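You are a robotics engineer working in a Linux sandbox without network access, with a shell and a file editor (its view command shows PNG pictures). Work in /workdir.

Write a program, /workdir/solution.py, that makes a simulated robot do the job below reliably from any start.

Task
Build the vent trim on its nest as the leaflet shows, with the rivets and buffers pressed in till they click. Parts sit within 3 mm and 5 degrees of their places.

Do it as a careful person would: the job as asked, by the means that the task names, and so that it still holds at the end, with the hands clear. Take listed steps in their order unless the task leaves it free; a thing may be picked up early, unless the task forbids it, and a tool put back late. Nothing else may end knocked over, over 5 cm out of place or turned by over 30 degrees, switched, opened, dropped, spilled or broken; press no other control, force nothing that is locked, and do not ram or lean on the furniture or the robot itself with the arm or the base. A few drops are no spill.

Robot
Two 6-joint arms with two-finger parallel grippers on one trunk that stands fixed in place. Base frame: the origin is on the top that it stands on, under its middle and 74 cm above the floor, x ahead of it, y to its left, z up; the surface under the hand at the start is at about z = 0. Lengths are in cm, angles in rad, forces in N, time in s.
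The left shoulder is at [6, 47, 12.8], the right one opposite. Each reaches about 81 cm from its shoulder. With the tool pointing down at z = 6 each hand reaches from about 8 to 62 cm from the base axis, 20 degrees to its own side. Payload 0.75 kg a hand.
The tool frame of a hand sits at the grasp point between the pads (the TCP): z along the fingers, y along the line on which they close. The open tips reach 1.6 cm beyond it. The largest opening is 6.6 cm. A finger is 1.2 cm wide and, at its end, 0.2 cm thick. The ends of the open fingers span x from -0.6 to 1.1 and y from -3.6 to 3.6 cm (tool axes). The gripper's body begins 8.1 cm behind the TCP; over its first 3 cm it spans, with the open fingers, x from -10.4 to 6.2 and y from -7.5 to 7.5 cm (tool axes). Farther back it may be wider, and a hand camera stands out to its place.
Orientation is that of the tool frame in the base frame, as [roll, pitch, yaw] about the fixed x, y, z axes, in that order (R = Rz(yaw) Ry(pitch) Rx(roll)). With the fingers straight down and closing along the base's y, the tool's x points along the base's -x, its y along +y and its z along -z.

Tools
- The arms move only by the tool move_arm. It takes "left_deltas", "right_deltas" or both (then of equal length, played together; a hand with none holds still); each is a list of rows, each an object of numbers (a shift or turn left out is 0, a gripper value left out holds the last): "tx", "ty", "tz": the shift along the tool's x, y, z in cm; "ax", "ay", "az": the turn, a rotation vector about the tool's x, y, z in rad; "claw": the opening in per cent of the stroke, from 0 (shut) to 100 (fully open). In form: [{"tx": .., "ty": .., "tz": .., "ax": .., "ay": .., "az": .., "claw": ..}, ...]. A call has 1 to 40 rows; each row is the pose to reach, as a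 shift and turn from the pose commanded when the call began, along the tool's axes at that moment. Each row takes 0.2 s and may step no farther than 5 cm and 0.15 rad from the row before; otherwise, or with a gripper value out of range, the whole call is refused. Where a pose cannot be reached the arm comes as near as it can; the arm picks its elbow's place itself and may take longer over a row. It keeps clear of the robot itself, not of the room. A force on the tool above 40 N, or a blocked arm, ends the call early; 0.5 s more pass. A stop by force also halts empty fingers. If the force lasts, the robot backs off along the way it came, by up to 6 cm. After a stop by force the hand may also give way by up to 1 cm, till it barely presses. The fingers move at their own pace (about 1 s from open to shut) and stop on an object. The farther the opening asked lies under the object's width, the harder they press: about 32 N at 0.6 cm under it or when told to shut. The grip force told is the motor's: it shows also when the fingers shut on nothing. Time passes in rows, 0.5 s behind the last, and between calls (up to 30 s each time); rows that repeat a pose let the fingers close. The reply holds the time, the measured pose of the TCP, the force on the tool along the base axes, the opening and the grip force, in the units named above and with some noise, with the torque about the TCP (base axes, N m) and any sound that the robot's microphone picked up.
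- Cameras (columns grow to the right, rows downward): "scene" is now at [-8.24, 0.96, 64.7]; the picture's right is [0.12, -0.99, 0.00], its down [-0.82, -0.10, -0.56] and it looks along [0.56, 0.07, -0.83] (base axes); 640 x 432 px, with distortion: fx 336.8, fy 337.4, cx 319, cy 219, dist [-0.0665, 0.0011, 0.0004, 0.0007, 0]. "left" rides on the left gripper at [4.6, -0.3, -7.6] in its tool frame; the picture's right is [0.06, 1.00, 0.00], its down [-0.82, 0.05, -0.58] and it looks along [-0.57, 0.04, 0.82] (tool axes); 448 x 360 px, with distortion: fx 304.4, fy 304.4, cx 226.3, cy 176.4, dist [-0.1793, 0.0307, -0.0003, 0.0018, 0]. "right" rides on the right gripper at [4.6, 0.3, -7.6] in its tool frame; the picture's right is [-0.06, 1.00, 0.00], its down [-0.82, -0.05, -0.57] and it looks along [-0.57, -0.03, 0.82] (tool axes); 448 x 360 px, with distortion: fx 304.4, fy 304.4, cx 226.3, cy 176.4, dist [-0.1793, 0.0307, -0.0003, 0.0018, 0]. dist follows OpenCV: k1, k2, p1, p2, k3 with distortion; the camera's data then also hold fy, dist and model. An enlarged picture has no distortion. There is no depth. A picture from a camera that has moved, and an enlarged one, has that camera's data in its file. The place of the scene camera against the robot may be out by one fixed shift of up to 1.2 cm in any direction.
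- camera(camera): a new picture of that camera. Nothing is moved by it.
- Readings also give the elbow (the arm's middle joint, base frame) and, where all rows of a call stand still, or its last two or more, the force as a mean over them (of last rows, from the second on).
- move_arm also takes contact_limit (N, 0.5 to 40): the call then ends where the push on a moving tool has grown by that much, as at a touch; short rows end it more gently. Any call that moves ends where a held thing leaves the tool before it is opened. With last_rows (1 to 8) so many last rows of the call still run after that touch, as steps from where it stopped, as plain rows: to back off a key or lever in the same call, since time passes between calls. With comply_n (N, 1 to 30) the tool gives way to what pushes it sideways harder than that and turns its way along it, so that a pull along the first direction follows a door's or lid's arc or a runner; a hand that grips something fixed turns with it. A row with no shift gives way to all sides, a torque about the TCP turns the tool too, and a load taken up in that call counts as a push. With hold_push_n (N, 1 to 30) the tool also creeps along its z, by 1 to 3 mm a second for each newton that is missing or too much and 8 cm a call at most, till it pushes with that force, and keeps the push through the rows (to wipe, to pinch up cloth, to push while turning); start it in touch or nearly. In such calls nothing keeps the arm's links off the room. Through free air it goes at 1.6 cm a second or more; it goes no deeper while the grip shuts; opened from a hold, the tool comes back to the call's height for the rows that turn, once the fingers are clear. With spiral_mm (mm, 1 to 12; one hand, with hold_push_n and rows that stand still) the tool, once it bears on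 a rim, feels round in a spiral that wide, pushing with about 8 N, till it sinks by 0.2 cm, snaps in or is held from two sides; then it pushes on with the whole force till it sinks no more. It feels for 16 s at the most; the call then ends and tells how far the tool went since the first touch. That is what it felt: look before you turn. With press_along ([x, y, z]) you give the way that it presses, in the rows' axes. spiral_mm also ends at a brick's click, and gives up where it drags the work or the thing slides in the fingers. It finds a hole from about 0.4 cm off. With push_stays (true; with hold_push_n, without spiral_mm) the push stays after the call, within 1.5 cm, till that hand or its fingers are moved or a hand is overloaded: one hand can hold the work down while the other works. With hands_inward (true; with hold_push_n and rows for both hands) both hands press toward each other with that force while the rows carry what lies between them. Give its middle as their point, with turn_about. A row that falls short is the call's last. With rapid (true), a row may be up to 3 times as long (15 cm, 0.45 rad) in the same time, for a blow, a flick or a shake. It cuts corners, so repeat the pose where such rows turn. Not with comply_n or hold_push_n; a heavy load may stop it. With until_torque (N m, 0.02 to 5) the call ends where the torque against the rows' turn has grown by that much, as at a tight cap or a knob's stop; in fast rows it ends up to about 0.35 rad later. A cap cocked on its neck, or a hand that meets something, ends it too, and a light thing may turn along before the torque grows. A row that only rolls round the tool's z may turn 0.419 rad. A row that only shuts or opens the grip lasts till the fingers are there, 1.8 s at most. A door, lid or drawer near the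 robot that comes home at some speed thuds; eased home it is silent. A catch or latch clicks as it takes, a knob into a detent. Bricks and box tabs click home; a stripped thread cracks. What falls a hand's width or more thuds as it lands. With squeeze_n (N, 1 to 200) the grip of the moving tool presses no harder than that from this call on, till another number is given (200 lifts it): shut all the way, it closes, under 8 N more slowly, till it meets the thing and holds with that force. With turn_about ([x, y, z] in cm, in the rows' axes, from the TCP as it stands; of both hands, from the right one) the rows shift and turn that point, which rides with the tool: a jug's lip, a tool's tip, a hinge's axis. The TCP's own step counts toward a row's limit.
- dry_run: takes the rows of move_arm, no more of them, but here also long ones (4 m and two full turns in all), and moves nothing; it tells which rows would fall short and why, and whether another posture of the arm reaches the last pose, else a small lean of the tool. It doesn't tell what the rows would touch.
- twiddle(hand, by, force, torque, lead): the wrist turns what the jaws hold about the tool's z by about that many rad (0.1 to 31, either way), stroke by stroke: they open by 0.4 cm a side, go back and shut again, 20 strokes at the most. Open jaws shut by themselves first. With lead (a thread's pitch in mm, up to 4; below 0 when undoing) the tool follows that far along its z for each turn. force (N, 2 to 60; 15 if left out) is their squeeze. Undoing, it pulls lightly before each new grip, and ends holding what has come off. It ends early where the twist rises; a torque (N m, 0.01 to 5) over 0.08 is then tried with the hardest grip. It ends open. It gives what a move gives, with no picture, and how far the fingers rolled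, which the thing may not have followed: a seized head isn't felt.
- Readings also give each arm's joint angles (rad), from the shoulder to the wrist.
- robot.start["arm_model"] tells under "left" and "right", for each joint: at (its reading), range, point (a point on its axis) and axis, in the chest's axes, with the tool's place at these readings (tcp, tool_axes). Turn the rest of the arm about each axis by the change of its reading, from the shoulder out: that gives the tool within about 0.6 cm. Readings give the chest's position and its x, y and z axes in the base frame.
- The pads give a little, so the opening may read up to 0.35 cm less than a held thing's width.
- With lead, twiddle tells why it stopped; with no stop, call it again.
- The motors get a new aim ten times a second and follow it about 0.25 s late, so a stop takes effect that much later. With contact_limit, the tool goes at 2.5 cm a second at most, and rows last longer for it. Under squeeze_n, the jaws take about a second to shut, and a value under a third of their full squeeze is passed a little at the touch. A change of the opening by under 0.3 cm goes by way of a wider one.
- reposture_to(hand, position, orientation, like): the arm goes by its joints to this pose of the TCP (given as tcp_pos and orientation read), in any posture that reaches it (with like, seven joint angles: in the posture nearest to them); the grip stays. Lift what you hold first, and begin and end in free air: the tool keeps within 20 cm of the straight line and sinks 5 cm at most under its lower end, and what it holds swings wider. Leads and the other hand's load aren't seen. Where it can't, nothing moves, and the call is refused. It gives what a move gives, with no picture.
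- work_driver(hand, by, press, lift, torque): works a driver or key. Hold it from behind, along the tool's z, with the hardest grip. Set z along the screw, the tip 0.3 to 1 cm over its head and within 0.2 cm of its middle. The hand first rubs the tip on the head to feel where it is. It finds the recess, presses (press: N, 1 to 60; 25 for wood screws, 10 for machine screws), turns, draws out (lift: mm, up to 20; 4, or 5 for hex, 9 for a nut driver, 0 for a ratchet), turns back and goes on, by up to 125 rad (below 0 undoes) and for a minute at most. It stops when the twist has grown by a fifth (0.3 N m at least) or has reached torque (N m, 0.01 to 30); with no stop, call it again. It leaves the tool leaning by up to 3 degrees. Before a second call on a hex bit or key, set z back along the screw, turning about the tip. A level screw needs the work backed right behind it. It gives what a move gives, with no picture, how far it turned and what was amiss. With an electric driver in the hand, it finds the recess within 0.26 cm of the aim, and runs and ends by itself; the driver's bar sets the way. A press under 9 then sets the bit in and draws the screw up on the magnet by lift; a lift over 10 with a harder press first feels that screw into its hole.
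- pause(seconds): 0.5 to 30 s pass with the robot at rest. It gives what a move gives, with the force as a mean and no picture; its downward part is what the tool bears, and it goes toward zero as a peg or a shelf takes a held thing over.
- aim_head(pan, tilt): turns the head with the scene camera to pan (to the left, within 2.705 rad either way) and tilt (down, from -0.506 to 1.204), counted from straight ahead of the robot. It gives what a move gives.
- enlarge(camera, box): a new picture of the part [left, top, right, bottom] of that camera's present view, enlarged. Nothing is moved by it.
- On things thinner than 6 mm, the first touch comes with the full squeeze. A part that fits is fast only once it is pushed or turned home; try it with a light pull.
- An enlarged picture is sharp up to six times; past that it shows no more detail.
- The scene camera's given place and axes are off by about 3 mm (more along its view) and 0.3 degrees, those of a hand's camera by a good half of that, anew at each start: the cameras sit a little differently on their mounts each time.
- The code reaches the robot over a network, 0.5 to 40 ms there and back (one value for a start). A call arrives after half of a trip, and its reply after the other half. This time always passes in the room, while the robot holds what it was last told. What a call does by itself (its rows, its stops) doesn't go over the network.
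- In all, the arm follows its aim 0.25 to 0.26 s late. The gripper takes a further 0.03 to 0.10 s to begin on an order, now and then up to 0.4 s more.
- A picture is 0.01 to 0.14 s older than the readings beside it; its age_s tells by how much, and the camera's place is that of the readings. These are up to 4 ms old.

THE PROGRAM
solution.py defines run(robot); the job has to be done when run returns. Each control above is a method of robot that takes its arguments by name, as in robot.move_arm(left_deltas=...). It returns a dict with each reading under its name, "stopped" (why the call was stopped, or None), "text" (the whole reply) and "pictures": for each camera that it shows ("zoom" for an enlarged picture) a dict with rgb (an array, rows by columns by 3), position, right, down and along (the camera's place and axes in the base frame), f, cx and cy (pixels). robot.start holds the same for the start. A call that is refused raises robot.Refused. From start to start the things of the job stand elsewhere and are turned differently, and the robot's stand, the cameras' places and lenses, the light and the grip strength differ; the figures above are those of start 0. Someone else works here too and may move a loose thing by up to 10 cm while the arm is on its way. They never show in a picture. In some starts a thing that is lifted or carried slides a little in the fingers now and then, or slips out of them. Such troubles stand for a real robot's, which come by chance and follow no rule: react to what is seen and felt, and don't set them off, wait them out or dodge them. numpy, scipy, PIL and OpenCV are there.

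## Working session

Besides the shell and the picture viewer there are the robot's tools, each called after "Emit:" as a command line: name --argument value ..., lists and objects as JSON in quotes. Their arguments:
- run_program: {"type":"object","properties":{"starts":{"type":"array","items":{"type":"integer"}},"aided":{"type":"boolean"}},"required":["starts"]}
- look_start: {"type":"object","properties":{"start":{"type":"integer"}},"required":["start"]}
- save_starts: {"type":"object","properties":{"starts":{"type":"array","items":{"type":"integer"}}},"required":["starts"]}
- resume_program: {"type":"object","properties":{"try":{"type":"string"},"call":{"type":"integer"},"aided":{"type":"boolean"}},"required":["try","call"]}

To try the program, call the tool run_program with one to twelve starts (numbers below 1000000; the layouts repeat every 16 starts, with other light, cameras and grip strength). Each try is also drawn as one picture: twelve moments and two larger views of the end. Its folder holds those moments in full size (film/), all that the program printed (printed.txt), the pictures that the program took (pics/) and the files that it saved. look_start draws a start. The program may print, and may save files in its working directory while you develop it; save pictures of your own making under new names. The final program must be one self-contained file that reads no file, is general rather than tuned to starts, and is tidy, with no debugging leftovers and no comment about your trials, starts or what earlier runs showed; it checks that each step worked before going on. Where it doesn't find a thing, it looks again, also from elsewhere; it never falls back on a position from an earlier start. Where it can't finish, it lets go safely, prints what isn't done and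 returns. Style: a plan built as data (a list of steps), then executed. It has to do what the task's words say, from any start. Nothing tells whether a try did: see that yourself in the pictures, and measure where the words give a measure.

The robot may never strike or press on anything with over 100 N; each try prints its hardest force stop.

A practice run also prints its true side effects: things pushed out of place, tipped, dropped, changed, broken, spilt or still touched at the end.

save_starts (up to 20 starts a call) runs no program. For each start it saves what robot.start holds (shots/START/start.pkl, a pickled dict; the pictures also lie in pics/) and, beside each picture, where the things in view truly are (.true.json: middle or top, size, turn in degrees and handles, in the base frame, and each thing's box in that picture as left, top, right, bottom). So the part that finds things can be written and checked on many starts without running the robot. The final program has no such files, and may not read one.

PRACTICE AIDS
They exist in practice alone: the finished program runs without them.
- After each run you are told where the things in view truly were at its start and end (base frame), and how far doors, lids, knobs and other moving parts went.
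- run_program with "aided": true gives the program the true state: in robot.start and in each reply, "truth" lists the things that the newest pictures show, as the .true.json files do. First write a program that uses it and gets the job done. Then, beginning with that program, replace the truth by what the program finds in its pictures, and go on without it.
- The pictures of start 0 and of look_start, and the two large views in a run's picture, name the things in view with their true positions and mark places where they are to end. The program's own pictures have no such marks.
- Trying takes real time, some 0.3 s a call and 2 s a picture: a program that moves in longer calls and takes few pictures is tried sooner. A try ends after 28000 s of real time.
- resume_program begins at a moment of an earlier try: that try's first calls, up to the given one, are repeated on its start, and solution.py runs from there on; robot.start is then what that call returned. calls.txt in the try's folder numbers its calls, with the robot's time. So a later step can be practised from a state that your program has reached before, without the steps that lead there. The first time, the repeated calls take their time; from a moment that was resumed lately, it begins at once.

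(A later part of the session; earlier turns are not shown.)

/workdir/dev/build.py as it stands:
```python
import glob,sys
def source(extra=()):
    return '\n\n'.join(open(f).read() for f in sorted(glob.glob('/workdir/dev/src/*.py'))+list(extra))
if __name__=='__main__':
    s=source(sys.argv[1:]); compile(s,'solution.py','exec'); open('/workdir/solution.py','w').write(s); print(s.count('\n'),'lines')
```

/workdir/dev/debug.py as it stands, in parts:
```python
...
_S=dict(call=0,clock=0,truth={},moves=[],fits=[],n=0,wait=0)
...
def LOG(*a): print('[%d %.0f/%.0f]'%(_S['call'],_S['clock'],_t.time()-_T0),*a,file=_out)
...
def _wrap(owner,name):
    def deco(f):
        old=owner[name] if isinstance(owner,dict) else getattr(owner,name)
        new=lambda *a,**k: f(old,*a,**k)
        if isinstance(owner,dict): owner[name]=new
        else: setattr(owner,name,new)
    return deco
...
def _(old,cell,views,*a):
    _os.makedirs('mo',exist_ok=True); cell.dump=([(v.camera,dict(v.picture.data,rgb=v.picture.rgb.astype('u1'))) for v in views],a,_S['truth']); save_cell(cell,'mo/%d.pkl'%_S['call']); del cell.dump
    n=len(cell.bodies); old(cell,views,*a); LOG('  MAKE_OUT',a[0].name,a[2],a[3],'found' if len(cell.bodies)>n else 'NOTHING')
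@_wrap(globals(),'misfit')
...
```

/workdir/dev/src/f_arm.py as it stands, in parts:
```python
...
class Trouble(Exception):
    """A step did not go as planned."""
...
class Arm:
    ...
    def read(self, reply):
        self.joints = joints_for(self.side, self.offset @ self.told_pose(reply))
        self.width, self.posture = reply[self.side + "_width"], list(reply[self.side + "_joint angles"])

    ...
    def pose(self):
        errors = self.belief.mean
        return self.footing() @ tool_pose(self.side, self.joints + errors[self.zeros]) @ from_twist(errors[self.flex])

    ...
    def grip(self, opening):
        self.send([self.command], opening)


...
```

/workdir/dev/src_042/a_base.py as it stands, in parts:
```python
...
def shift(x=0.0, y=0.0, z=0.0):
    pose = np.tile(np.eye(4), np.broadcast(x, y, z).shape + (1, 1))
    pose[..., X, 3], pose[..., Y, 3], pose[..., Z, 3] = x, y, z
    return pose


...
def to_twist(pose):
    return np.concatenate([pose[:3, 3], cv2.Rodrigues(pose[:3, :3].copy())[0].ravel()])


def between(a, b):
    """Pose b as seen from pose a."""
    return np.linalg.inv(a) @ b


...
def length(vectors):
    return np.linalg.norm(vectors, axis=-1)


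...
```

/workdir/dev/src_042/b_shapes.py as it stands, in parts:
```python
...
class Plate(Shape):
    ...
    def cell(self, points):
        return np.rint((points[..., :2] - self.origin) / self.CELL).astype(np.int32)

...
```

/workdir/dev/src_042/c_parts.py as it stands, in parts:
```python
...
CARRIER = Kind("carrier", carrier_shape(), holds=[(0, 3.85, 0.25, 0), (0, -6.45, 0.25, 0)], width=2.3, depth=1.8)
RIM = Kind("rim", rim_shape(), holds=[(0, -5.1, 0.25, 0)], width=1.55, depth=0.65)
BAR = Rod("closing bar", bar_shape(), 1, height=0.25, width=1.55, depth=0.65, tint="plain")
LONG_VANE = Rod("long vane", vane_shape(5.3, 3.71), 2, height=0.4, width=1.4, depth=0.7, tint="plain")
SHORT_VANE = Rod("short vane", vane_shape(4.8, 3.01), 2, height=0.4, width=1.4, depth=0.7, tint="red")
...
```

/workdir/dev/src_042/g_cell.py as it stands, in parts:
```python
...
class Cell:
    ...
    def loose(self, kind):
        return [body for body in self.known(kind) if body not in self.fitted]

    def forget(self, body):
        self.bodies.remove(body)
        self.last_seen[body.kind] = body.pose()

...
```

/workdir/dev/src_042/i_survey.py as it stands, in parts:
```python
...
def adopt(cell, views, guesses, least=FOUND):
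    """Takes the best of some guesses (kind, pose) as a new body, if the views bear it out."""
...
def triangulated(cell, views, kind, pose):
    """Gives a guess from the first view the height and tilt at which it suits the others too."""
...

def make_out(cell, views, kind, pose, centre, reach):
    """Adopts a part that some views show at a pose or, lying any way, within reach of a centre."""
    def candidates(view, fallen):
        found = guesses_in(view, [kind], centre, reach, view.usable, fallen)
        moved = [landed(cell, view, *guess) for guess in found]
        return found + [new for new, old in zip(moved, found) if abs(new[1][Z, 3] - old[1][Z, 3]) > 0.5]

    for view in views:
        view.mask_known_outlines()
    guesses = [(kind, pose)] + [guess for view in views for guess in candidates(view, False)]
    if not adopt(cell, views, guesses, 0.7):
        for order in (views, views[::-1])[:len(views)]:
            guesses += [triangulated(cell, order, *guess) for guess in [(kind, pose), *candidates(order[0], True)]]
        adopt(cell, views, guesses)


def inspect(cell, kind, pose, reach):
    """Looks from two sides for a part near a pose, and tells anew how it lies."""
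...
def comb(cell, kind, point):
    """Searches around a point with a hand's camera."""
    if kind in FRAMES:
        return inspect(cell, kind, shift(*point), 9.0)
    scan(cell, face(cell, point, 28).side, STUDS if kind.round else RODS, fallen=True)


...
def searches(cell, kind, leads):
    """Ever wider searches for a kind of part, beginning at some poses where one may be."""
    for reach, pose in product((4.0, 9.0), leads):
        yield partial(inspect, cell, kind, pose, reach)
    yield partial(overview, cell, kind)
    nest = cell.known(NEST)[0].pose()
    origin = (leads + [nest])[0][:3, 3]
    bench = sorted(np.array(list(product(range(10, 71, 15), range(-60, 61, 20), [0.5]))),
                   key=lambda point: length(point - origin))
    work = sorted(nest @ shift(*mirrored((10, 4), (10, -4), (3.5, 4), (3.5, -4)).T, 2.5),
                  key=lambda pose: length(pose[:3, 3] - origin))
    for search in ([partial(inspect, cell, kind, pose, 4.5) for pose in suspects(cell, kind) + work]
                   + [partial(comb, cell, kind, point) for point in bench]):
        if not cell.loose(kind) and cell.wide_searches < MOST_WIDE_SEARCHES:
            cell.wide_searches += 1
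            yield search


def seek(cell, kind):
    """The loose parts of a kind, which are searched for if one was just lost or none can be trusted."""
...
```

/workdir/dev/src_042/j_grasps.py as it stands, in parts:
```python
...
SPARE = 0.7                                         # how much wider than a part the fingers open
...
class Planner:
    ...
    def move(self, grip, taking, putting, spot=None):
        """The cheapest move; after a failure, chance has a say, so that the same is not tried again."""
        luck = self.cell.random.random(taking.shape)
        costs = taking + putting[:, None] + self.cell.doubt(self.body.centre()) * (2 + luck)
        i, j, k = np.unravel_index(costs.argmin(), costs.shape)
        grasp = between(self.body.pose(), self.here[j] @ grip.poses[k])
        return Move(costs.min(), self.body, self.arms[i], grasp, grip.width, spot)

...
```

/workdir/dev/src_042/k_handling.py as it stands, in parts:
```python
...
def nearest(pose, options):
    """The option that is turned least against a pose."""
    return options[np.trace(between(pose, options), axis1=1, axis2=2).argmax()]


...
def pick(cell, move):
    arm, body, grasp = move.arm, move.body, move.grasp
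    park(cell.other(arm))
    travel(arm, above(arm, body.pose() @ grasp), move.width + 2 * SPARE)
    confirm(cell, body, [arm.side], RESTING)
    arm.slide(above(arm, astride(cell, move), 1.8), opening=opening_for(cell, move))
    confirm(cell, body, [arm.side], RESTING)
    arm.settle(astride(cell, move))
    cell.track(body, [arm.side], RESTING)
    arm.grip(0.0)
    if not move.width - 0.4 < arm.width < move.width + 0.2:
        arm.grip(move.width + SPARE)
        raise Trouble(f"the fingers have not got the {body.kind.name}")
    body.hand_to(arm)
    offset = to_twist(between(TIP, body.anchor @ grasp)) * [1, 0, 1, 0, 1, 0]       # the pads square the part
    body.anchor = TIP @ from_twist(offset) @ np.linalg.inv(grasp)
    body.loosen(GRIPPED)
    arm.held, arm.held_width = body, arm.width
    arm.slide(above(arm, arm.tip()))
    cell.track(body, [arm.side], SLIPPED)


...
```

View /tmp/a.png

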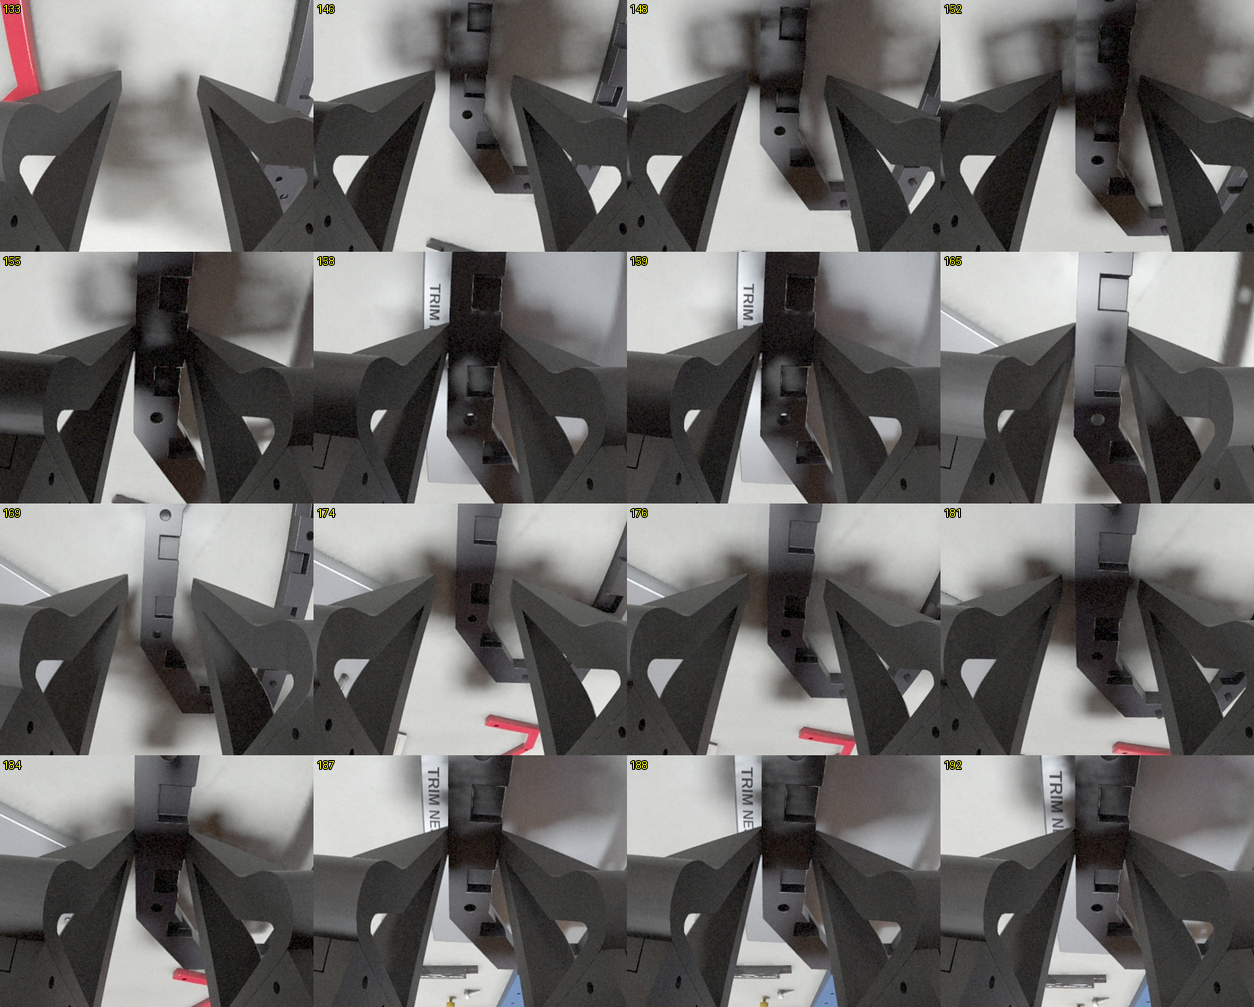

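```bash
cd /workdir/dev; python3 - <<'E'
import re
def sub(f,a,b,n=1):
    p='/workdir/dev/src/'+f; s=open(p).read(); assert s.count(a)==n,(f,a,s.count(a)); open(p,'w').write(s.replace(a,b))
sub('i_survey.py','''    if not adopt(cell, views, guesses, 0.7):
        for order in (views, views[::-1])[:len(views)]:
            guesses += [triangulated(cell, order, *guess) for guess in [(kind, pose), *candidates(order[0], True)]]
        adopt(cell, views, guesses)
''','''    body = adopt(cell, views, guesses, 0.7)
    if body:
        return body
    for order in (views, views[::-1])[:len(views)]:
        guesses += [triangulated(cell, order, *guess) for guess in [(kind, pose), *candidates(order[0], True)]]
    return adopt(cell, views, guesses)
''')
sub('i_survey.py','''    make_out(cell, views, kind, pose, centre, reach)


''','''    return make_out(cell, views, kind, pose, centre, reach)


def search_near(cell, kind, pose, reach):
    """A long part that turns up towards the edge of a search is easily misjudged, so it gets a look of its own."""
    body = inspect(cell, kind, pose, reach)
    if body and not kind.round and length((body.pose() - pose)[:2, 3]) > 3:
        inspect(cell, kind, body.pose(), 4.0)


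''')
sub('i_survey.py','partial(inspect, cell','partial(search_near, cell',2)
sub('i_survey.py','return inspect(cell, kind, shift(*point), 9.0)','return search_near(cell, kind, shift(*point), 9.0)')
sub('k_handling.py','''        arm.grip(move.width + SPARE)
        raise Trouble(f"the fingers''','''        arm.grip(move.width + SPARE)
        cell.forget(body)
        raise Trouble(f"the fingers''')
p='/workdir/dev/debug.py'; s=open(p).read()
s=s.replace("n=len(cell.bodies); old(cell,views,*a); LOG('  MAKE_OUT',a[0].name,a[2],a[3],'found' if len(cell.bodies)>n else 'NOTHING')","n=len(cell.bodies); b=old(cell,views,*a); LOG('  MAKE_OUT',a[0].name,a[2],a[3],'found' if len(cell.bodies)>n else 'NOTHING'); return b")
open(p,'w').write(s)
E
cat > exp4.py <<'E'
_F=[]
@_wrap(globals(),'inspect')
def _(old,cell,kind,pose,reach):
    b=old(cell,kind,pose,reach); _F.append((reach,b and b.pose(),b and _S['verdict'].support)); return b
def carry_out(cell,step):
    rng=np.random.default_rng(_S['call']); t0=_t.time()
    for i in range(40):
        if _t.time()-t0>650: break
        kind=[LONG_VANE,SHORT_VANE,BAR,LONG_VANE,SHORT_VANE,BAR,RIM,LONG_VANE,SHORT_VANE,BAR,CARRIER][i%11]
        if not cell.loose(kind): continue
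        b=cell.loose(kind)[0]; P=b.pose(); d,a=rng.uniform(4,10),rng.uniform(0,6.28)
        cell.forget(b); cell.last_seen[kind]=shift(d*np.cos(a),d*np.sin(a))@P; _F.clear(); old=list(cell.bodies)
        try: seek(cell,kind)
        except Trouble: pass
        def err(Q):
            Q=nearest(P,Q@kind.symmetries); return '%.1fcm/%.0f'%(length((P-Q)[:3,3]),np.degrees(length(to_twist(between(P,Q))[3:])))
        LOG('REFIND %-11s d %.1f'%(kind.name,d),' | '.join('r%d '%r+('-' if Q is None else err(Q)+' s%.2f'%s) for r,Q,s in _F))
        cell.bodies[:]=old+[b]; cell.failures=[]
    return False
PLAN=PLAN[:1]
E
python3 build.py snap.py debug.py exp4.py
```

```text
2323 lines
```

Emit:
run_program --starts '[7022,230,232,235,237,241,244]' --aided true

```text
start 7022: the program ran to its end; ended at 549 s after 270 calls; force stops 0; side effects: none; picture: runs/046_start7022/film.png
truly, at the start (base frame, cm): trim carrier middle [5.0, 24.8, 0.9], turned 160.0 degrees; red rim middle [57.9, 29.7, 0.6], turned -85.0 degrees; closing bar middle [13.9, -1.6, 0.6], turned -89.0 degrees; short vane middle [48.5, -12.2, 0.8], turned 0.0 degrees; long vane middle [47.1, -37.0, 0.8], turned -167.0 degrees; long vane middle [4.2, -16.4, 0.8], turned -110.0 degrees; short vane middle [23.8, -46.9, 0.8], turned 35.0 degrees; push rivet middle [14.8, -21.0, 0.5], turned 157.0 degrees; push rivet middle [40.6, -52.7, 0.5], turned -96.0 degrees; push rivet middle [15.3, -38.6, 0.5], turned 78.0 degrees; push rivet middle [21.3, -33.2, 0.5], turned -168.0 degrees; push rivet middle [32.7, -21.7, 1.4], turned 34.0 degrees; push rivet middle [44.4, -4.9, 0.5], turned 144.0 degrees; rubber buffer middle [59.4, -42.6, 1.2], turned 112.0 degrees; rubber buffer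 middle [34.6, -47.5, 1.2], turned 97.0 degrees; rivet holder middle [37.0, -34.0, 0.8], turned -90.0 degrees
truly, at the end (base frame, cm): trim carrier middle [5.0, 24.8, 0.9], turned 160.0 degrees; red rim middle [57.9, 29.7, 0.6], turned -85.0 degrees; closing bar middle [13.9, -1.6, 0.6], turned -89.0 degrees; short vane middle [48.5, -12.2, 0.8], turned 0.0 degrees; long vane middle [47.1, -37.0, 0.8], turned -167.0 degrees; long vane middle [4.2, -16.4, 0.8], turned -110.0 degrees; short vane middle [23.8, -46.9, 0.8], turned 35.0 degrees; push rivet middle [14.8, -21.0, 0.5], turned 157.0 degrees; push rivet middle [40.6, -52.7, 0.5], turned -96.0 degrees; push rivet middle [15.3, -38.6, 0.5], turned 78.0 degrees; push rivet middle [21.3, -33.2, 0.5], turned -168.0 degrees; push rivet middle [32.7, -21.7, 1.4], turned 34.0 degrees; push rivet middle [44.4, -4.9, 0.5], turned 144.0 degrees; rubber buffer middle [59.4, -42.6, 1.2], turned 112.0 degrees; rubber buffer middle [34.6, -47.5, 1.2], turned 97.0 degrees; rivet holder middle [37.0, -34.0, 0.8], turned -90.0 degrees
Not done: carrier on the nest's pins

start 230: the program ran to its end; ended at 530 s after 257 calls; force stops 0; side effects: none; picture: runs/046_start230/film.png
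truly, at the start (base frame, cm): trim carrier middle [25.0, 41.3, 0.9], turned -99.0 degrees; red rim middle [51.4, 41.8, 0.6], turned 12.0 degrees; closing bar middle [20.3, 15.0, 0.6], turned -87.0 degrees; short vane middle [5.9, -10.3, 0.8], turned -105.0 degrees; long vane middle [25.7, -39.8, 0.8], turned 116.0 degrees; long vane middle [8.5, -28.8, 0.8], turned 41.0 degrees; short vane middle [60.4, -32.9, 0.8], turned -9.0 degrees; push rivet middle [48.4, -2.5, 0.5], turned -138.0 degrees; push rivet middle [27.0, -17.4, 0.5], turned 84.0 degrees; push rivet middle [53.8, -33.3, 0.5], turned -85.0 degrees; push rivet middle [21.2, -27.0, 0.5], turned -128.0 degrees; push rivet middle [49.9, -40.9, 0.5], turned 128.0 degrees; push rivet middle [49.4, -18.7, 0.5], turned -148.0 degrees; rubber buffer middle [22.3, -3.6, 1.2], turned 141.0 degrees; rubber buffer middle [22.2, -20.1, 1.2], turned 110.0 degrees; rivet holder middle [42.0, -29.0, 0.8], turned -90.0 degrees
truly, at the end (base frame, cm): trim carrier middle [25.0, 41.3, 0.9], turned -99.0 degrees; red rim middle [51.4, 41.8, 0.6], turned 12.0 degrees; closing bar middle [20.3, 15.0, 0.6], turned -87.0 degrees; short vane middle [5.9, -10.3, 0.8], turned -105.0 degrees; long vane middle [25.7, -39.8, 0.8], turned 116.0 degrees; long vane middle [8.5, -28.8, 0.8], turned 41.0 degrees; short vane middle [60.4, -32.9, 0.8], turned -9.0 degrees; push rivet middle [48.4, -2.5, 0.5], turned -138.0 degrees; push rivet middle [27.0, -17.4, 0.5], turned 84.0 degrees; push rivet middle [53.8, -33.3, 0.5], turned -85.0 degrees; push rivet middle [21.2, -27.0, 0.5], turned -128.0 degrees; push rivet middle [49.9, -40.9, 0.5], turned 128.0 degrees; push rivet middle [49.4, -18.7, 0.5], turned -148.0 degrees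; rubber buffer middle [22.3, -3.6, 1.2], turned 141.0 degrees; rubber buffer middle [22.2, -20.1, 1.2], turned 110.0 degrees; rivet holder middle [42.0, -29.0, 0.8], turned -90.0 degrees
Not done: carrier on the nest's pins

start 232: the program ran to its end; ended at 518 s after 252 calls; force stops 0; side effects: none; picture: runs/046_start232/film.png
truly, at the start (base frame, cm): trim carrier middle [15.9, 30.0, 0.9], turned -166.0 degrees; red rim middle [41.6, 19.4, 0.6], turned -100.0 degrees; closing bar middle [23.7, -14.0, 0.6], turned -101.0 degrees; short vane middle [46.0, -25.3, 0.8], turned 80.0 degrees; long vane middle [23.3, -53.0, 0.8], turned 75.0 degrees; long vane middle [8.7, -21.9, 0.8], turned -87.0 degrees; short vane middle [15.0, -5.1, 0.8], turned -143.0 degrees; push rivet middle [53.6, -41.4, 0.5], turned -19.0 degrees; push rivet middle [35.4, -28.7, 0.5], turned 21.0 degrees; push rivet middle [25.0, -32.3, 0.5], turned -116.0 degrees; push rivet middle [33.1, -47.5, 0.5], turned -39.0 degrees; push rivet middle [49.6, -17.0, 0.5], turned 127.0 degrees; push rivet middle [23.2, -39.3, 0.5], turned -5.0 degrees; rubber buffer middle [44.1, -57.7, 1.2], turned -84.0 degrees; rubber buffer middle [39.3, -53.6, 0.7], turned 173.0 degrees; rivet holder middle [43.6, -39.6, 0.8], turned -92.0 degrees
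truly, at the end (base frame, cm): trim carrier middle [15.9, 30.0, 0.9], turned -166.0 degrees; red rim middle [41.6, 19.4, 0.6], turned -100.0 degrees; closing bar middle [23.7, -14.0, 0.6], turned -101.0 degrees; short vane middle [46.0, -25.3, 0.8], turned 80.0 degrees; long vane middle [23.3, -53.0, 0.8], turned 75.0 degrees; long vane middle [8.7, -21.9, 0.8], turned -87.0 degrees; short vane middle [15.0, -5.1, 0.8], turned -143.0 degrees; push rivet middle [53.6, -41.4, 0.5], turned -19.0 degrees; push rivet middle [35.4, -28.7, 0.5], turned 21.0 degrees; push rivet middle [25.0, -32.3, 0.5], turned -116.0 degrees; push rivet middle [33.1, -47.5, 0.5], turned -39.0 degrees; push rivet middle [49.6, -17.0, 0.5], turned 127.0 degrees; push rivet middle [23.2, -39.3, 0.5], turned -5.0 degrees; rubber buffer middle [44.1, -57.7, 1.2], turned -84.0 degrees; rubber buffer middle [39.3, -53.6, 0.7], turned 173.0 degrees; rivet holder middle [43.6, -39.6, 0.8], turned -92.0 degrees
Not done: carrier on the nest's pins

start 235: the program ran to its end; ended at 538 s after 270 calls; force stops 0; side effects: none; picture: runs/046_start235/film.png
truly, at the start (base frame, cm): trim carrier middle [25.1, 37.0, 0.9], turned 115.0 degrees; red rim middle [47.4, 39.5, 0.6], turned 96.0 degrees; closing bar middle [19.0, 10.1, 0.6], turned -111.0 degrees; short vane middle [33.5, -23.1, 0.8], turned 180.0 degrees; long vane middle [27.1, -39.7, 0.8], turned 141.0 degrees; long vane middle [26.2, -23.0, 0.8], turned -47.0 degrees; short vane middle [17.5, -7.3, 0.8], turned -24.0 degrees; push rivet middle [13.7, -17.1, 0.5], turned -50.0 degrees; push rivet middle [8.7, -30.2, 0.5], turned 97.0 degrees; push rivet middle [49.2, -16.6, 0.5], turned 49.0 degrees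; push rivet middle [44.0, -19.0, 0.5], turned -84.0 degrees; push rivet middle [23.4, -9.1, 0.5], turned -2.0 degrees; push rivet middle [50.2, -22.1, 0.5], turned 10.0 degrees; rubber buffer middle [32.6, -30.6, 1.2], turned -7.0 degrees; rubber buffer middle [39.7, -41.3, 1.2], turned -77.0 degrees; rivet holder middle [42.0, -29.0, 0.8], turned -90.0 degrees
truly, at the end (base frame, cm): trim carrier middle [25.1, 37.0, 0.9], turned 115.0 degrees; red rim middle [47.4, 39.5, 0.6], turned 96.0 degrees; closing bar middle [19.0, 10.1, 0.6], turned -111.0 degrees; short vane middle [33.5, -23.1, 0.8], turned 180.0 degrees; long vane middle [27.1, -39.7, 0.8], turned 141.0 degrees; long vane middle [26.2, -23.0, 0.8], turned -47.0 degrees; short vane middle [17.5, -7.3, 0.8], turned -24.0 degrees; push rivet middle [13.7, -17.1, 0.5], turned -50.0 degrees; push rivet middle [8.7, -30.2, 0.5], turned 97.0 degrees; push rivet middle [49.2, -16.6, 0.5], turned 49.0 degrees; push rivet middle [44.0, -19.0, 0.5], turned -84.0 degrees; push rivet middle [23.4, -9.1, 0.5], turned -2.0 degrees; push rivet middle [50.2, -22.1, 0.5], turned 10.0 degrees; rubber buffer middle [32.6, -30.6, 1.2], turned -7.0 degrees; rubber buffer middle [39.7, -41.3, 1.2], turned -77.0 degrees; rivet holder middle [42.0, -29.0, 0.8], turned -90.0 degrees
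Not done: carrier on the nest's pins

start 237: the program ran to its end; ended at 536 s after 265 calls; force stops 0; side effects: none; picture: runs/046_start237/film.png
truly, at the start (base frame, cm): trim carrier middle [12.8, 20.5, 0.9], turned 21.0 degrees; red rim middle [58.5, 21.5, 0.6], turned -15.0 degrees; closing bar middle [16.0, -3.7, 0.6], turned -172.0 degrees; short vane middle [15.5, -14.6, 0.8], turned 95.0 degrees; long vane middle [32.1, -39.8, 0.8], turned -34.0 degrees; long vane middle [31.3, -51.9, 0.8], turned 77.0 degrees; short vane middle [51.4, -53.3, 0.8], turned 19.0 degrees; push rivet middle [23.2, -20.8, 0.5], turned 21.0 degrees; push rivet middle [13.7, -22.7, 0.5], turned 100.0 degrees; push rivet middle [20.4, -32.8, 0.5], turned -152.0 degrees; push rivet middle [33.9, -58.2, 0.5], turned -135.0 degrees; push rivet middle [24.5, -29.2, 0.5], turned 94.0 degrees; rubber buffer middle [29.8, -30.4, 1.2], turned -8.0 degrees; rubber buffer middle [25.5, -43.6, 1.2], turned 65.0 degrees; rivet holder middle [42.0, -39.0, 0.8], turned -90.0 degrees; leaflet middle [63.1, -10.8, 13.3], turned -98.0 degrees
truly, at the end (base frame, cm): trim carrier middle [12.8, 20.5, 0.9], turned 21.0 degrees; red rim middle [58.5, 21.5, 0.6], turned -15.0 degrees; closing bar middle [16.0, -3.7, 0.6], turned -172.0 degrees; short vane middle [15.5, -14.6, 0.8], turned 95.0 degrees; long vane middle [32.1, -39.8, 0.8], turned -34.0 degrees; long vane middle [31.3, -51.9, 0.8], turned 77.0 degrees; short vane middle [51.4, -53.3, 0.8], turned 19.0 degrees; push rivet middle [23.2, -20.8, 0.5], turned 21.0 degrees; push rivet middle [13.7, -22.7, 0.5], turned 100.0 degrees; push rivet middle [20.4, -32.8, 0.5], turned -152.0 degrees;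 push rivet middle [33.9, -58.2, 0.5], turned -135.0 degrees; push rivet middle [46.8, -5.7, 0.5], turned 20.0 degrees; push rivet middle [24.5, -29.2, 0.5], turned 94.0 degrees; rubber buffer middle [29.8, -30.4, 1.2], turned -8.0 degrees; rubber buffer middle [25.5, -43.6, 1.2], turned 65.0 degrees; rivet holder middle [42.0, -39.0, 0.8], turned -90.0 degrees
Not done: carrier on the nest's pins

start 241: the program ran to its end; ended at 528 s after 273 calls; force stops 0; side effects: none; picture: runs/046_start241/film.png
truly, at the start (base frame, cm): trim carrier middle [25.5, 36.6, 0.9], turned 112.0 degrees; red rim middle [50.7, 27.8, 0.6], turned -108.0 degrees; closing bar middle [16.9, 10.4, 0.6], turned 37.0 degrees; short vane middle [12.0, -2.8, 0.8], turned 172.0 degrees; long vane middle [52.1, -42.6, 0.8], turned -96.0 degrees; long vane middle [11.6, -23.6, 0.8], turned 102.0 degrees; short vane middle [7.4, -30.5, 0.8], turned 105.0 degrees; push rivet middle [25.9, -20.5, 0.5], turned -84.0 degrees; push rivet middle [22.9, -12.1, 0.5], turned -162.0 degrees; push rivet middle [32.4, -25.0, 0.5], turned -166.0 degrees; push rivet middle [42.6, -21.7, 0.5], turned 175.0 degrees; push rivet middle [51.2, 8.1, 0.5], turned -154.0 degrees; push rivet middle [30.9, -33.4, 0.5], turned 134.0 degrees; rubber buffer middle [31.4, -38.3, 1.2], turned -82.0 degrees; rubber buffer middle [37.4, -40.5, 1.2], turned -30.0 degrees; rivet holder middle [46.3, -25.3, 0.8], turned -106.0 degrees
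truly, at the end (base frame, cm): trim carrier middle [25.5, 36.6, 0.9], turned 112.0 degrees; red rim middle [50.7, 27.8, 0.6], turned -108.0 degrees; closing bar middle [16.9, 10.4, 0.6], turned 37.0 degrees; short vane middle [12.0, -2.8, 0.8], turned 172.0 degrees; long vane middle [52.1, -42.6, 0.8], turned -96.0 degrees; long vane middle [11.6, -23.6, 0.8], turned 102.0 degrees; short vane middle [7.4, -30.5, 0.8], turned 105.0 degrees; push rivet middle [25.9, -20.5, 0.5], turned -84.0 degrees; push rivet middle [22.9, -12.1, 0.5], turned -162.0 degrees; push rivet middle [32.4, -25.0, 0.5], turned -166.0 degrees; push rivet middle [42.6, -21.7, 0.5], turned 175.0 degrees; push rivet middle [51.2, 8.1, 0.5], turned -154.0 degrees; push rivet middle [30.9, -33.4, 0.5], turned 134.0 degrees; rubber buffer middle [31.4, -38.3, 1.2], turned -82.0 degrees; rubber buffer middle [37.4, -40.5, 1.2], turned -30.0 degrees; rivet holder middle [46.3, -25.3, 0.8], turned -106.0 degrees
Not done: carrier on the nest's pins

start 244: the program ran to its end; ended at 538 s after 287 calls; force stops 0; side effects: none; picture: runs/046_start244/film.png
truly, at the start (base frame, cm): trim carrier middle [17.0, 28.2, 0.9], turned 161.0 degrees; red rim middle [43.5, 44.7, 0.6], turned 108.0 degrees; closing bar middle [18.0, -9.1, 0.6], turned -76.0 degrees; short vane middle [26.6, -32.5, 0.8], turned -96.0 degrees; long vane middle [13.2, -29.5, 0.8], turned 77.0 degrees; long vane middle [32.7, -49.0, 0.8], turned 68.0 degrees; short vane middle [61.0, -30.7, 0.8], turned -164.0 degrees; push rivet middle [29.7, -21.0, 0.5], turned -81.0 degrees; push rivet middle [18.0, -36.4, 0.5], turned -65.0 degrees; push rivet middle [17.1, -21.2, 0.5], turned 11.0 degrees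; push rivet middle [34.6, -26.1, 0.5], turned 168.0 degrees; push rivet middle [48.6, -10.1, 0.5], turned -2.0 degrees; push rivet middle [49.6, 8.2, 0.5], turned 70.0 degrees; rubber buffer middle [49.9, -15.2, 1.2], turned -33.0 degrees; rubber buffer middle [53.7, -20.2, 1.2], turned -13.0 degrees; rivet holder middle [42.0, -29.0, 0.8], turned -90.0 degrees
truly, at the end (base frame, cm): trim carrier middle [17.0, 28.2, 0.9], turned 161.0 degrees; red rim middle [43.5, 44.7, 0.6], turned 108.0 degrees; closing bar middle [18.0, -9.1, 0.6], turned -76.0 degrees; short vane middle [26.6, -32.5, 0.8], turned -96.0 degrees; long vane middle [13.2, -29.5, 0.8], turned 77.0 degrees; long vane middle [32.7, -49.0, 0.8], turned 68.0 degrees; short vane middle [61.0, -30.7, 0.8], turned -164.0 degrees; push rivet middle [29.7, -21.0, 0.5], turned -81.0 degrees; push rivet middle [18.0, -36.4, 0.5], turned -65.0 degrees; push rivet middle [17.1, -21.2, 0.5], turned 11.0 degrees; push rivet middle [34.6, -26.1, 0.5], turned 168.0 degrees; push rivet middle [48.6, -10.1, 0.5], turned -2.0 degrees; push rivet middle [49.6, 8.2, 0.5], turned 70.0 degrees; rubber buffer middle [51.9, -8.2, 1.2], turned -9.0 degrees; rubber buffer middle [53.7, -20.2, 1.2], turned -13.0 degrees; rivet holder middle [42.0, -29.0, 0.8], turned -90.0 degrees
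Not done: carrier on the nest's pins
```

```bash
cd /workdir/dev; python3 build.py; for d in ../runs/046_*; do echo $d; grep -h "REFIND\|TROUBLE" $d/out.txt | cut -d']' -f2 | cut -c9-120; done
```

```text
2159 lines
../runs/046_start230
long vane   d 4.4 r4 0.1cm/2 s0.72 | r4 0.1cm/2 s0.74
short vane  d 5.8 r4 0.1cm/3 s0.72 | r4 0.2cm/6 s0.69
closing bar d 5.9 r4 0.0cm/0 s0.87 | r4 0.0cm/0 s0.83
long vane   d 9.8 r4 - | r9 0.0cm/0 s0.74 | r4 0.0cm/0 s0.72
short vane  d 5.6 r4 0.0cm/2 s0.74 | r4 0.1cm/2 s0.75
closing bar d 9.5 r4 0.1cm/3 s0.92 | r4 0.1cm/3 s0.85
rim         d 9.7 r4 - | r9 0.0cm/0 s0.79 | r4 0.0cm/0 s0.78
long vane   d 8.8 r4 - | r9 0.1cm/2 s0.75 | r4 0.1cm/2 s0.74
short vane  d 7.5 r4 - | r9 0.1cm/3 s0.74 | r4 0.2cm/6 s0.70
closing bar d 6.2 r4 0.0cm/0 s0.93 | r4 0.0cm/0 s0.92
carrier     d 4.5 r4 0.0cm/0 s0.79 | r4 0.0cm/0 s0.82
long vane   d 8.9 r4 - | r9 0.0cm/0 s0.72 | r4 0.0cm/0 s0.72
../runs/046_start232
long vane   d 6.7 r4 0.1cm/0 s0.80 | r4 0.1cm/0 s0.72
short vane  d 5.8 r4 0.1cm/0 s0.67 | r4 0.1cm/0 s0.71
closing bar d 8.5 r4 - | r9 0.0cm/0 s0.87 | r4 0.0cm/0 s0.89
long vane   d 4.1 r4 0.0cm/0 s0.75 | r4 0.0cm/0 s0.78
short vane  d 8.3 r4 - | r9 0.0cm/0 s0.70 | r4 0.0cm/0 s0.76
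closing bar d 6.5 r4 0.0cm/3 s0.87 | r4 0.0cm/3 s0.89
rim         d 8.2 r4 0.1cm/1 s0.74 | r4 0.0cm/0 s0.75
long vane   d 9.7 r4 - | r9 0.0cm/0 s0.77 | r4 0.0cm/0 s0.73
short vane  d 6.9 r4 0.1cm/2 s0.65 | r4 0.1cm/0 s0.70
closing bar d 8.7 r4 0.0cm/2 s0.88 | r4 0.0cm/0 s0.88
carrier     d 4.3 r4 0.0cm/0 s0.77 | r4 0.0cm/0 s0.78
long vane   d 7.7 r4 - | r9 0.0cm/0 s0.79 | r4 0.0cm/0 s0.78
../runs/046_start235
long vane   d 6.7 r4 0.0cm/1 s0.81 | r4 0.0cm/0 s0.81
short vane  d 5.8 r4 0.0cm/0 s0.75 | r4 0.0cm/0 s0.75
closing bar d 8.5 r4 - | r9 0.1cm/0 s0.84 | r4 0.0cm/0 s0.85
long vane   d 4.1 r4 0.0cm/0 s0.74 | r4 0.0cm/0 s0.72
short vane  d 8.3 r4 - | r9 0.0cm/0 s0.80 | r4 0.0cm/0 s0.82
closing bar d 6.5 r4 0.0cm/1 s0.91 | r4 0.0cm/1 s0.92
rim         d 8.2 r4 0.1cm/0 s0.79 | r4 0.1cm/0 s0.80
long vane   d 9.7 r4 - | r9 0.0cm/0 s0.81 | r4 0.0cm/0 s0.80
short vane  d 6.9 r4 0.0cm/0 s0.74 | r4 0.0cm/0 s0.73
closing bar d 8.7 r4 0.0cm/1 s0.91 | r4 0.0cm/1 s0.90
carrier     d 4.3 r4 0.0cm/0 s0.76 | r4 0.0cm/0 s0.75
long vane   d 7.7 r4 0.0cm/1 s0.77 | r4 0.0cm/1 s0.77
short vane  d 6.3 r4 0.0cm/1 s0.81 | r4 0.0cm/1 s0.83
closing bar d 4.8 r4 0.0cm/0 s0.87 | r4 0.0cm/0 s0.82
../runs/046_start237
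long vane   d 4.4 r4 0.0cm/0 s0.76 | r4 0.1cm/2 s0.80
short vane  d 5.8 r4 0.1cm/0 s0.78 | r4 0.1cm/0 s0.79
closing bar d 5.9 r4 0.0cm/0 s0.84 | r4 0.1cm/0 s0.80
long vane   d 9.8 r4 - | r9 0.0cm/0 s0.78 | r4 0.0cm/0 s0.75
short vane  d 5.6 r4 0.1cm/3 s0.72 | r4 0.1cm/3 s0.73
closing bar d 9.5 r4 - | r9 0.2cm/0 s0.79 | r4 0.1cm/0 s0.79
rim         d 9.7 r4 - | r9 0.1cm/0 s0.84 | r4 0.0cm/0 s0.81
long vane   d 8.8 r4 - | r9 0.1cm/4 s0.80 | r4 0.1cm/4 s0.76
short vane  d 7.5 r4 0.0cm/1 s0.84 | r4 0.1cm/1 s0.78
closing bar d 6.2 r4 0.1cm/0 s0.79 | r4 0.1cm/0 s0.74
carrier     d 4.5 r4 0.0cm/0 s0.77 | r4 0.0cm/0 s0.76
long vane   d 8.9 r4 - | r9 0.0cm/0 s0.78 | r4 0.0cm/0 s0.75
short vane  d 9.7 r4 - | r9 0.1cm/3 s0.70 | r4 0.1cm/3 s0.73
../runs/046_start241
long vane   d 7.9 r4 1.3cm/161 s0.66 | r4 0.0cm/0 s0.76
short vane  d 7.2 r4 0.0cm/1 s0.76 | r4 0.0cm/1 s0.81
closing bar d 4.5 r4 0.1cm/0 s0.83 | r4 0.0cm/0 s0.82
long vane   d 9.4 r4 - | r9 0.0cm/0 s0.81 | r4 0.1cm/0 s0.74
short vane  d 7.8 r4 - | r9 0.0cm/0 s0.80 | r4 0.0cm/0 s0.79
closing bar d 8.7 r4 - | r9 0.0cm/0 s0.88 | r4 0.0cm/0 s0.81
rim         d 8.3 r4 0.6cm/0 s0.72 | r4 0.2cm/1 s0.83
long vane   d 7.7 r4 0.0cm/0 s0.82 | r4 0.0cm/0 s0.76
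short vane  d 9.6 r4 - | r9 0.0cm/0 s0.76 | r4 0.0cm/0 s0.82
closing bar d 6.6 r4 0.0cm/0 s0.83 | r4 0.0cm/0 s0.83
carrier     d 5.6 r4 0.2cm/0 s0.74 | r4 0.1cm/0 s0.76
long vane   d 7.8 r4 - | r9 0.0cm/0 s0.70 | r4 0.0cm/0 s0.79
short vane  d 9.0 r4 - | r9 0.0cm/0 s0.78 | r4 0.0cm/0 s0.79
../runs/046_start244
long vane   d 9.9 r4 - | r9 0.0cm/0 s0.78 | r4 0.1cm/0 s0.78
short vane  d 6.2 r4 0.1cm/0 s0.79 | r4 0.1cm/0 s0.75
closing bar d 7.6 r4 1.0cm/178 s0.77 | r4 0.0cm/0 s0.90
long vane   d 8.9 r4 - | r9 0.1cm/0 s0.77 | r4 0.0cm/0 s0.77
short vane  d 7.4 r4 0.9cm/81 s0.57 | r4 0.0cm/0 s0.74
closing bar d 8.5 r4 0.1cm/4 s0.91 | r4 0.1cm/4 s0.90
rim         d 5.3 r4 0.1cm/0 s0.80 | r4 0.1cm/0 s0.76
long vane   d 5.4 r4 0.1cm/2 s0.81 | r4 0.1cm/2 s0.77
short vane  d 8.7 r4 - | r9 0.0cm/0 s0.73 | r4 0.0cm/0 s0.75
closing bar d 4.6 r4 0.0cm/0 s0.82 | r4 0.0cm/0 s0.85
carrier     d 9.4 r4 - | r9 0.0cm/0 s0.76 | r4 0.0cm/0 s0.75
long vane   d 5.6 r4 0.0cm/0 s0.70 | r4 0.0cm/0 s0.78
short vane  d 7.5 r4 - | r9 0.0cm/0 s0.80 | r4 0.0cm/0 s0.75
closing bar d 5.0 r4 0.0cm/0 s0.85 | r4 0.0cm/0 s0.89
long vane   d 9.6 r4 - | r9 0.1cm/2 s0.79 | r4 0.1cm/2 s0.73
../runs/046_start7022
long vane   d 8.0 r4 - | r9 0.2cm/2 s0.71 | r4 0.2cm/2 s0.74
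short vane  d 6.6 r4 0.1cm/0 s0.66 | r4 0.1cm/0 s0.76
closing bar d 4.5 r4 0.1cm/2 s0.84 | r4 0.1cm/2 s0.87
long vane   d 9.5 r4 - | r9 0.0cm/0 s0.77 | r4 0.0cm/0 s0.78
short vane  d 7.1 r4 - | r9 0.0cm/0 s0.75 | r4 0.0cm/0 s0.74
closing bar d 9.2 r4 - | r9 0.0cm/2 s0.85 | r4 0.1cm/2 s0.87
rim         d 8.9 r4 0.1cm/0 s0.77 | r4 0.1cm/0 s0.76
long vane   d 4.6 r4 0.3cm/5 s0.74 | r4 0.2cm/2 s0.75
short vane  d 9.9 r4 - | r9 0.0cm/0 s0.79 | r4 0.0cm/0 s0.76
closing bar d 5.9 r4 0.0cm/2 s0.87 | r4 0.0cm/2 s0.87
carrier     d 10.0 r4 - | r9 0.1cm/0 s0.77 | r4 0.1cm/0 s0.74
long vane   d 7.2 r4 0.0cm/2 s0.73 | r4 0.0cm/0 s0.75
short vane  d 5.8 r4 - | r9 0.0cm/0 s0.75 | r4 0.0cm/0 s0.81
```

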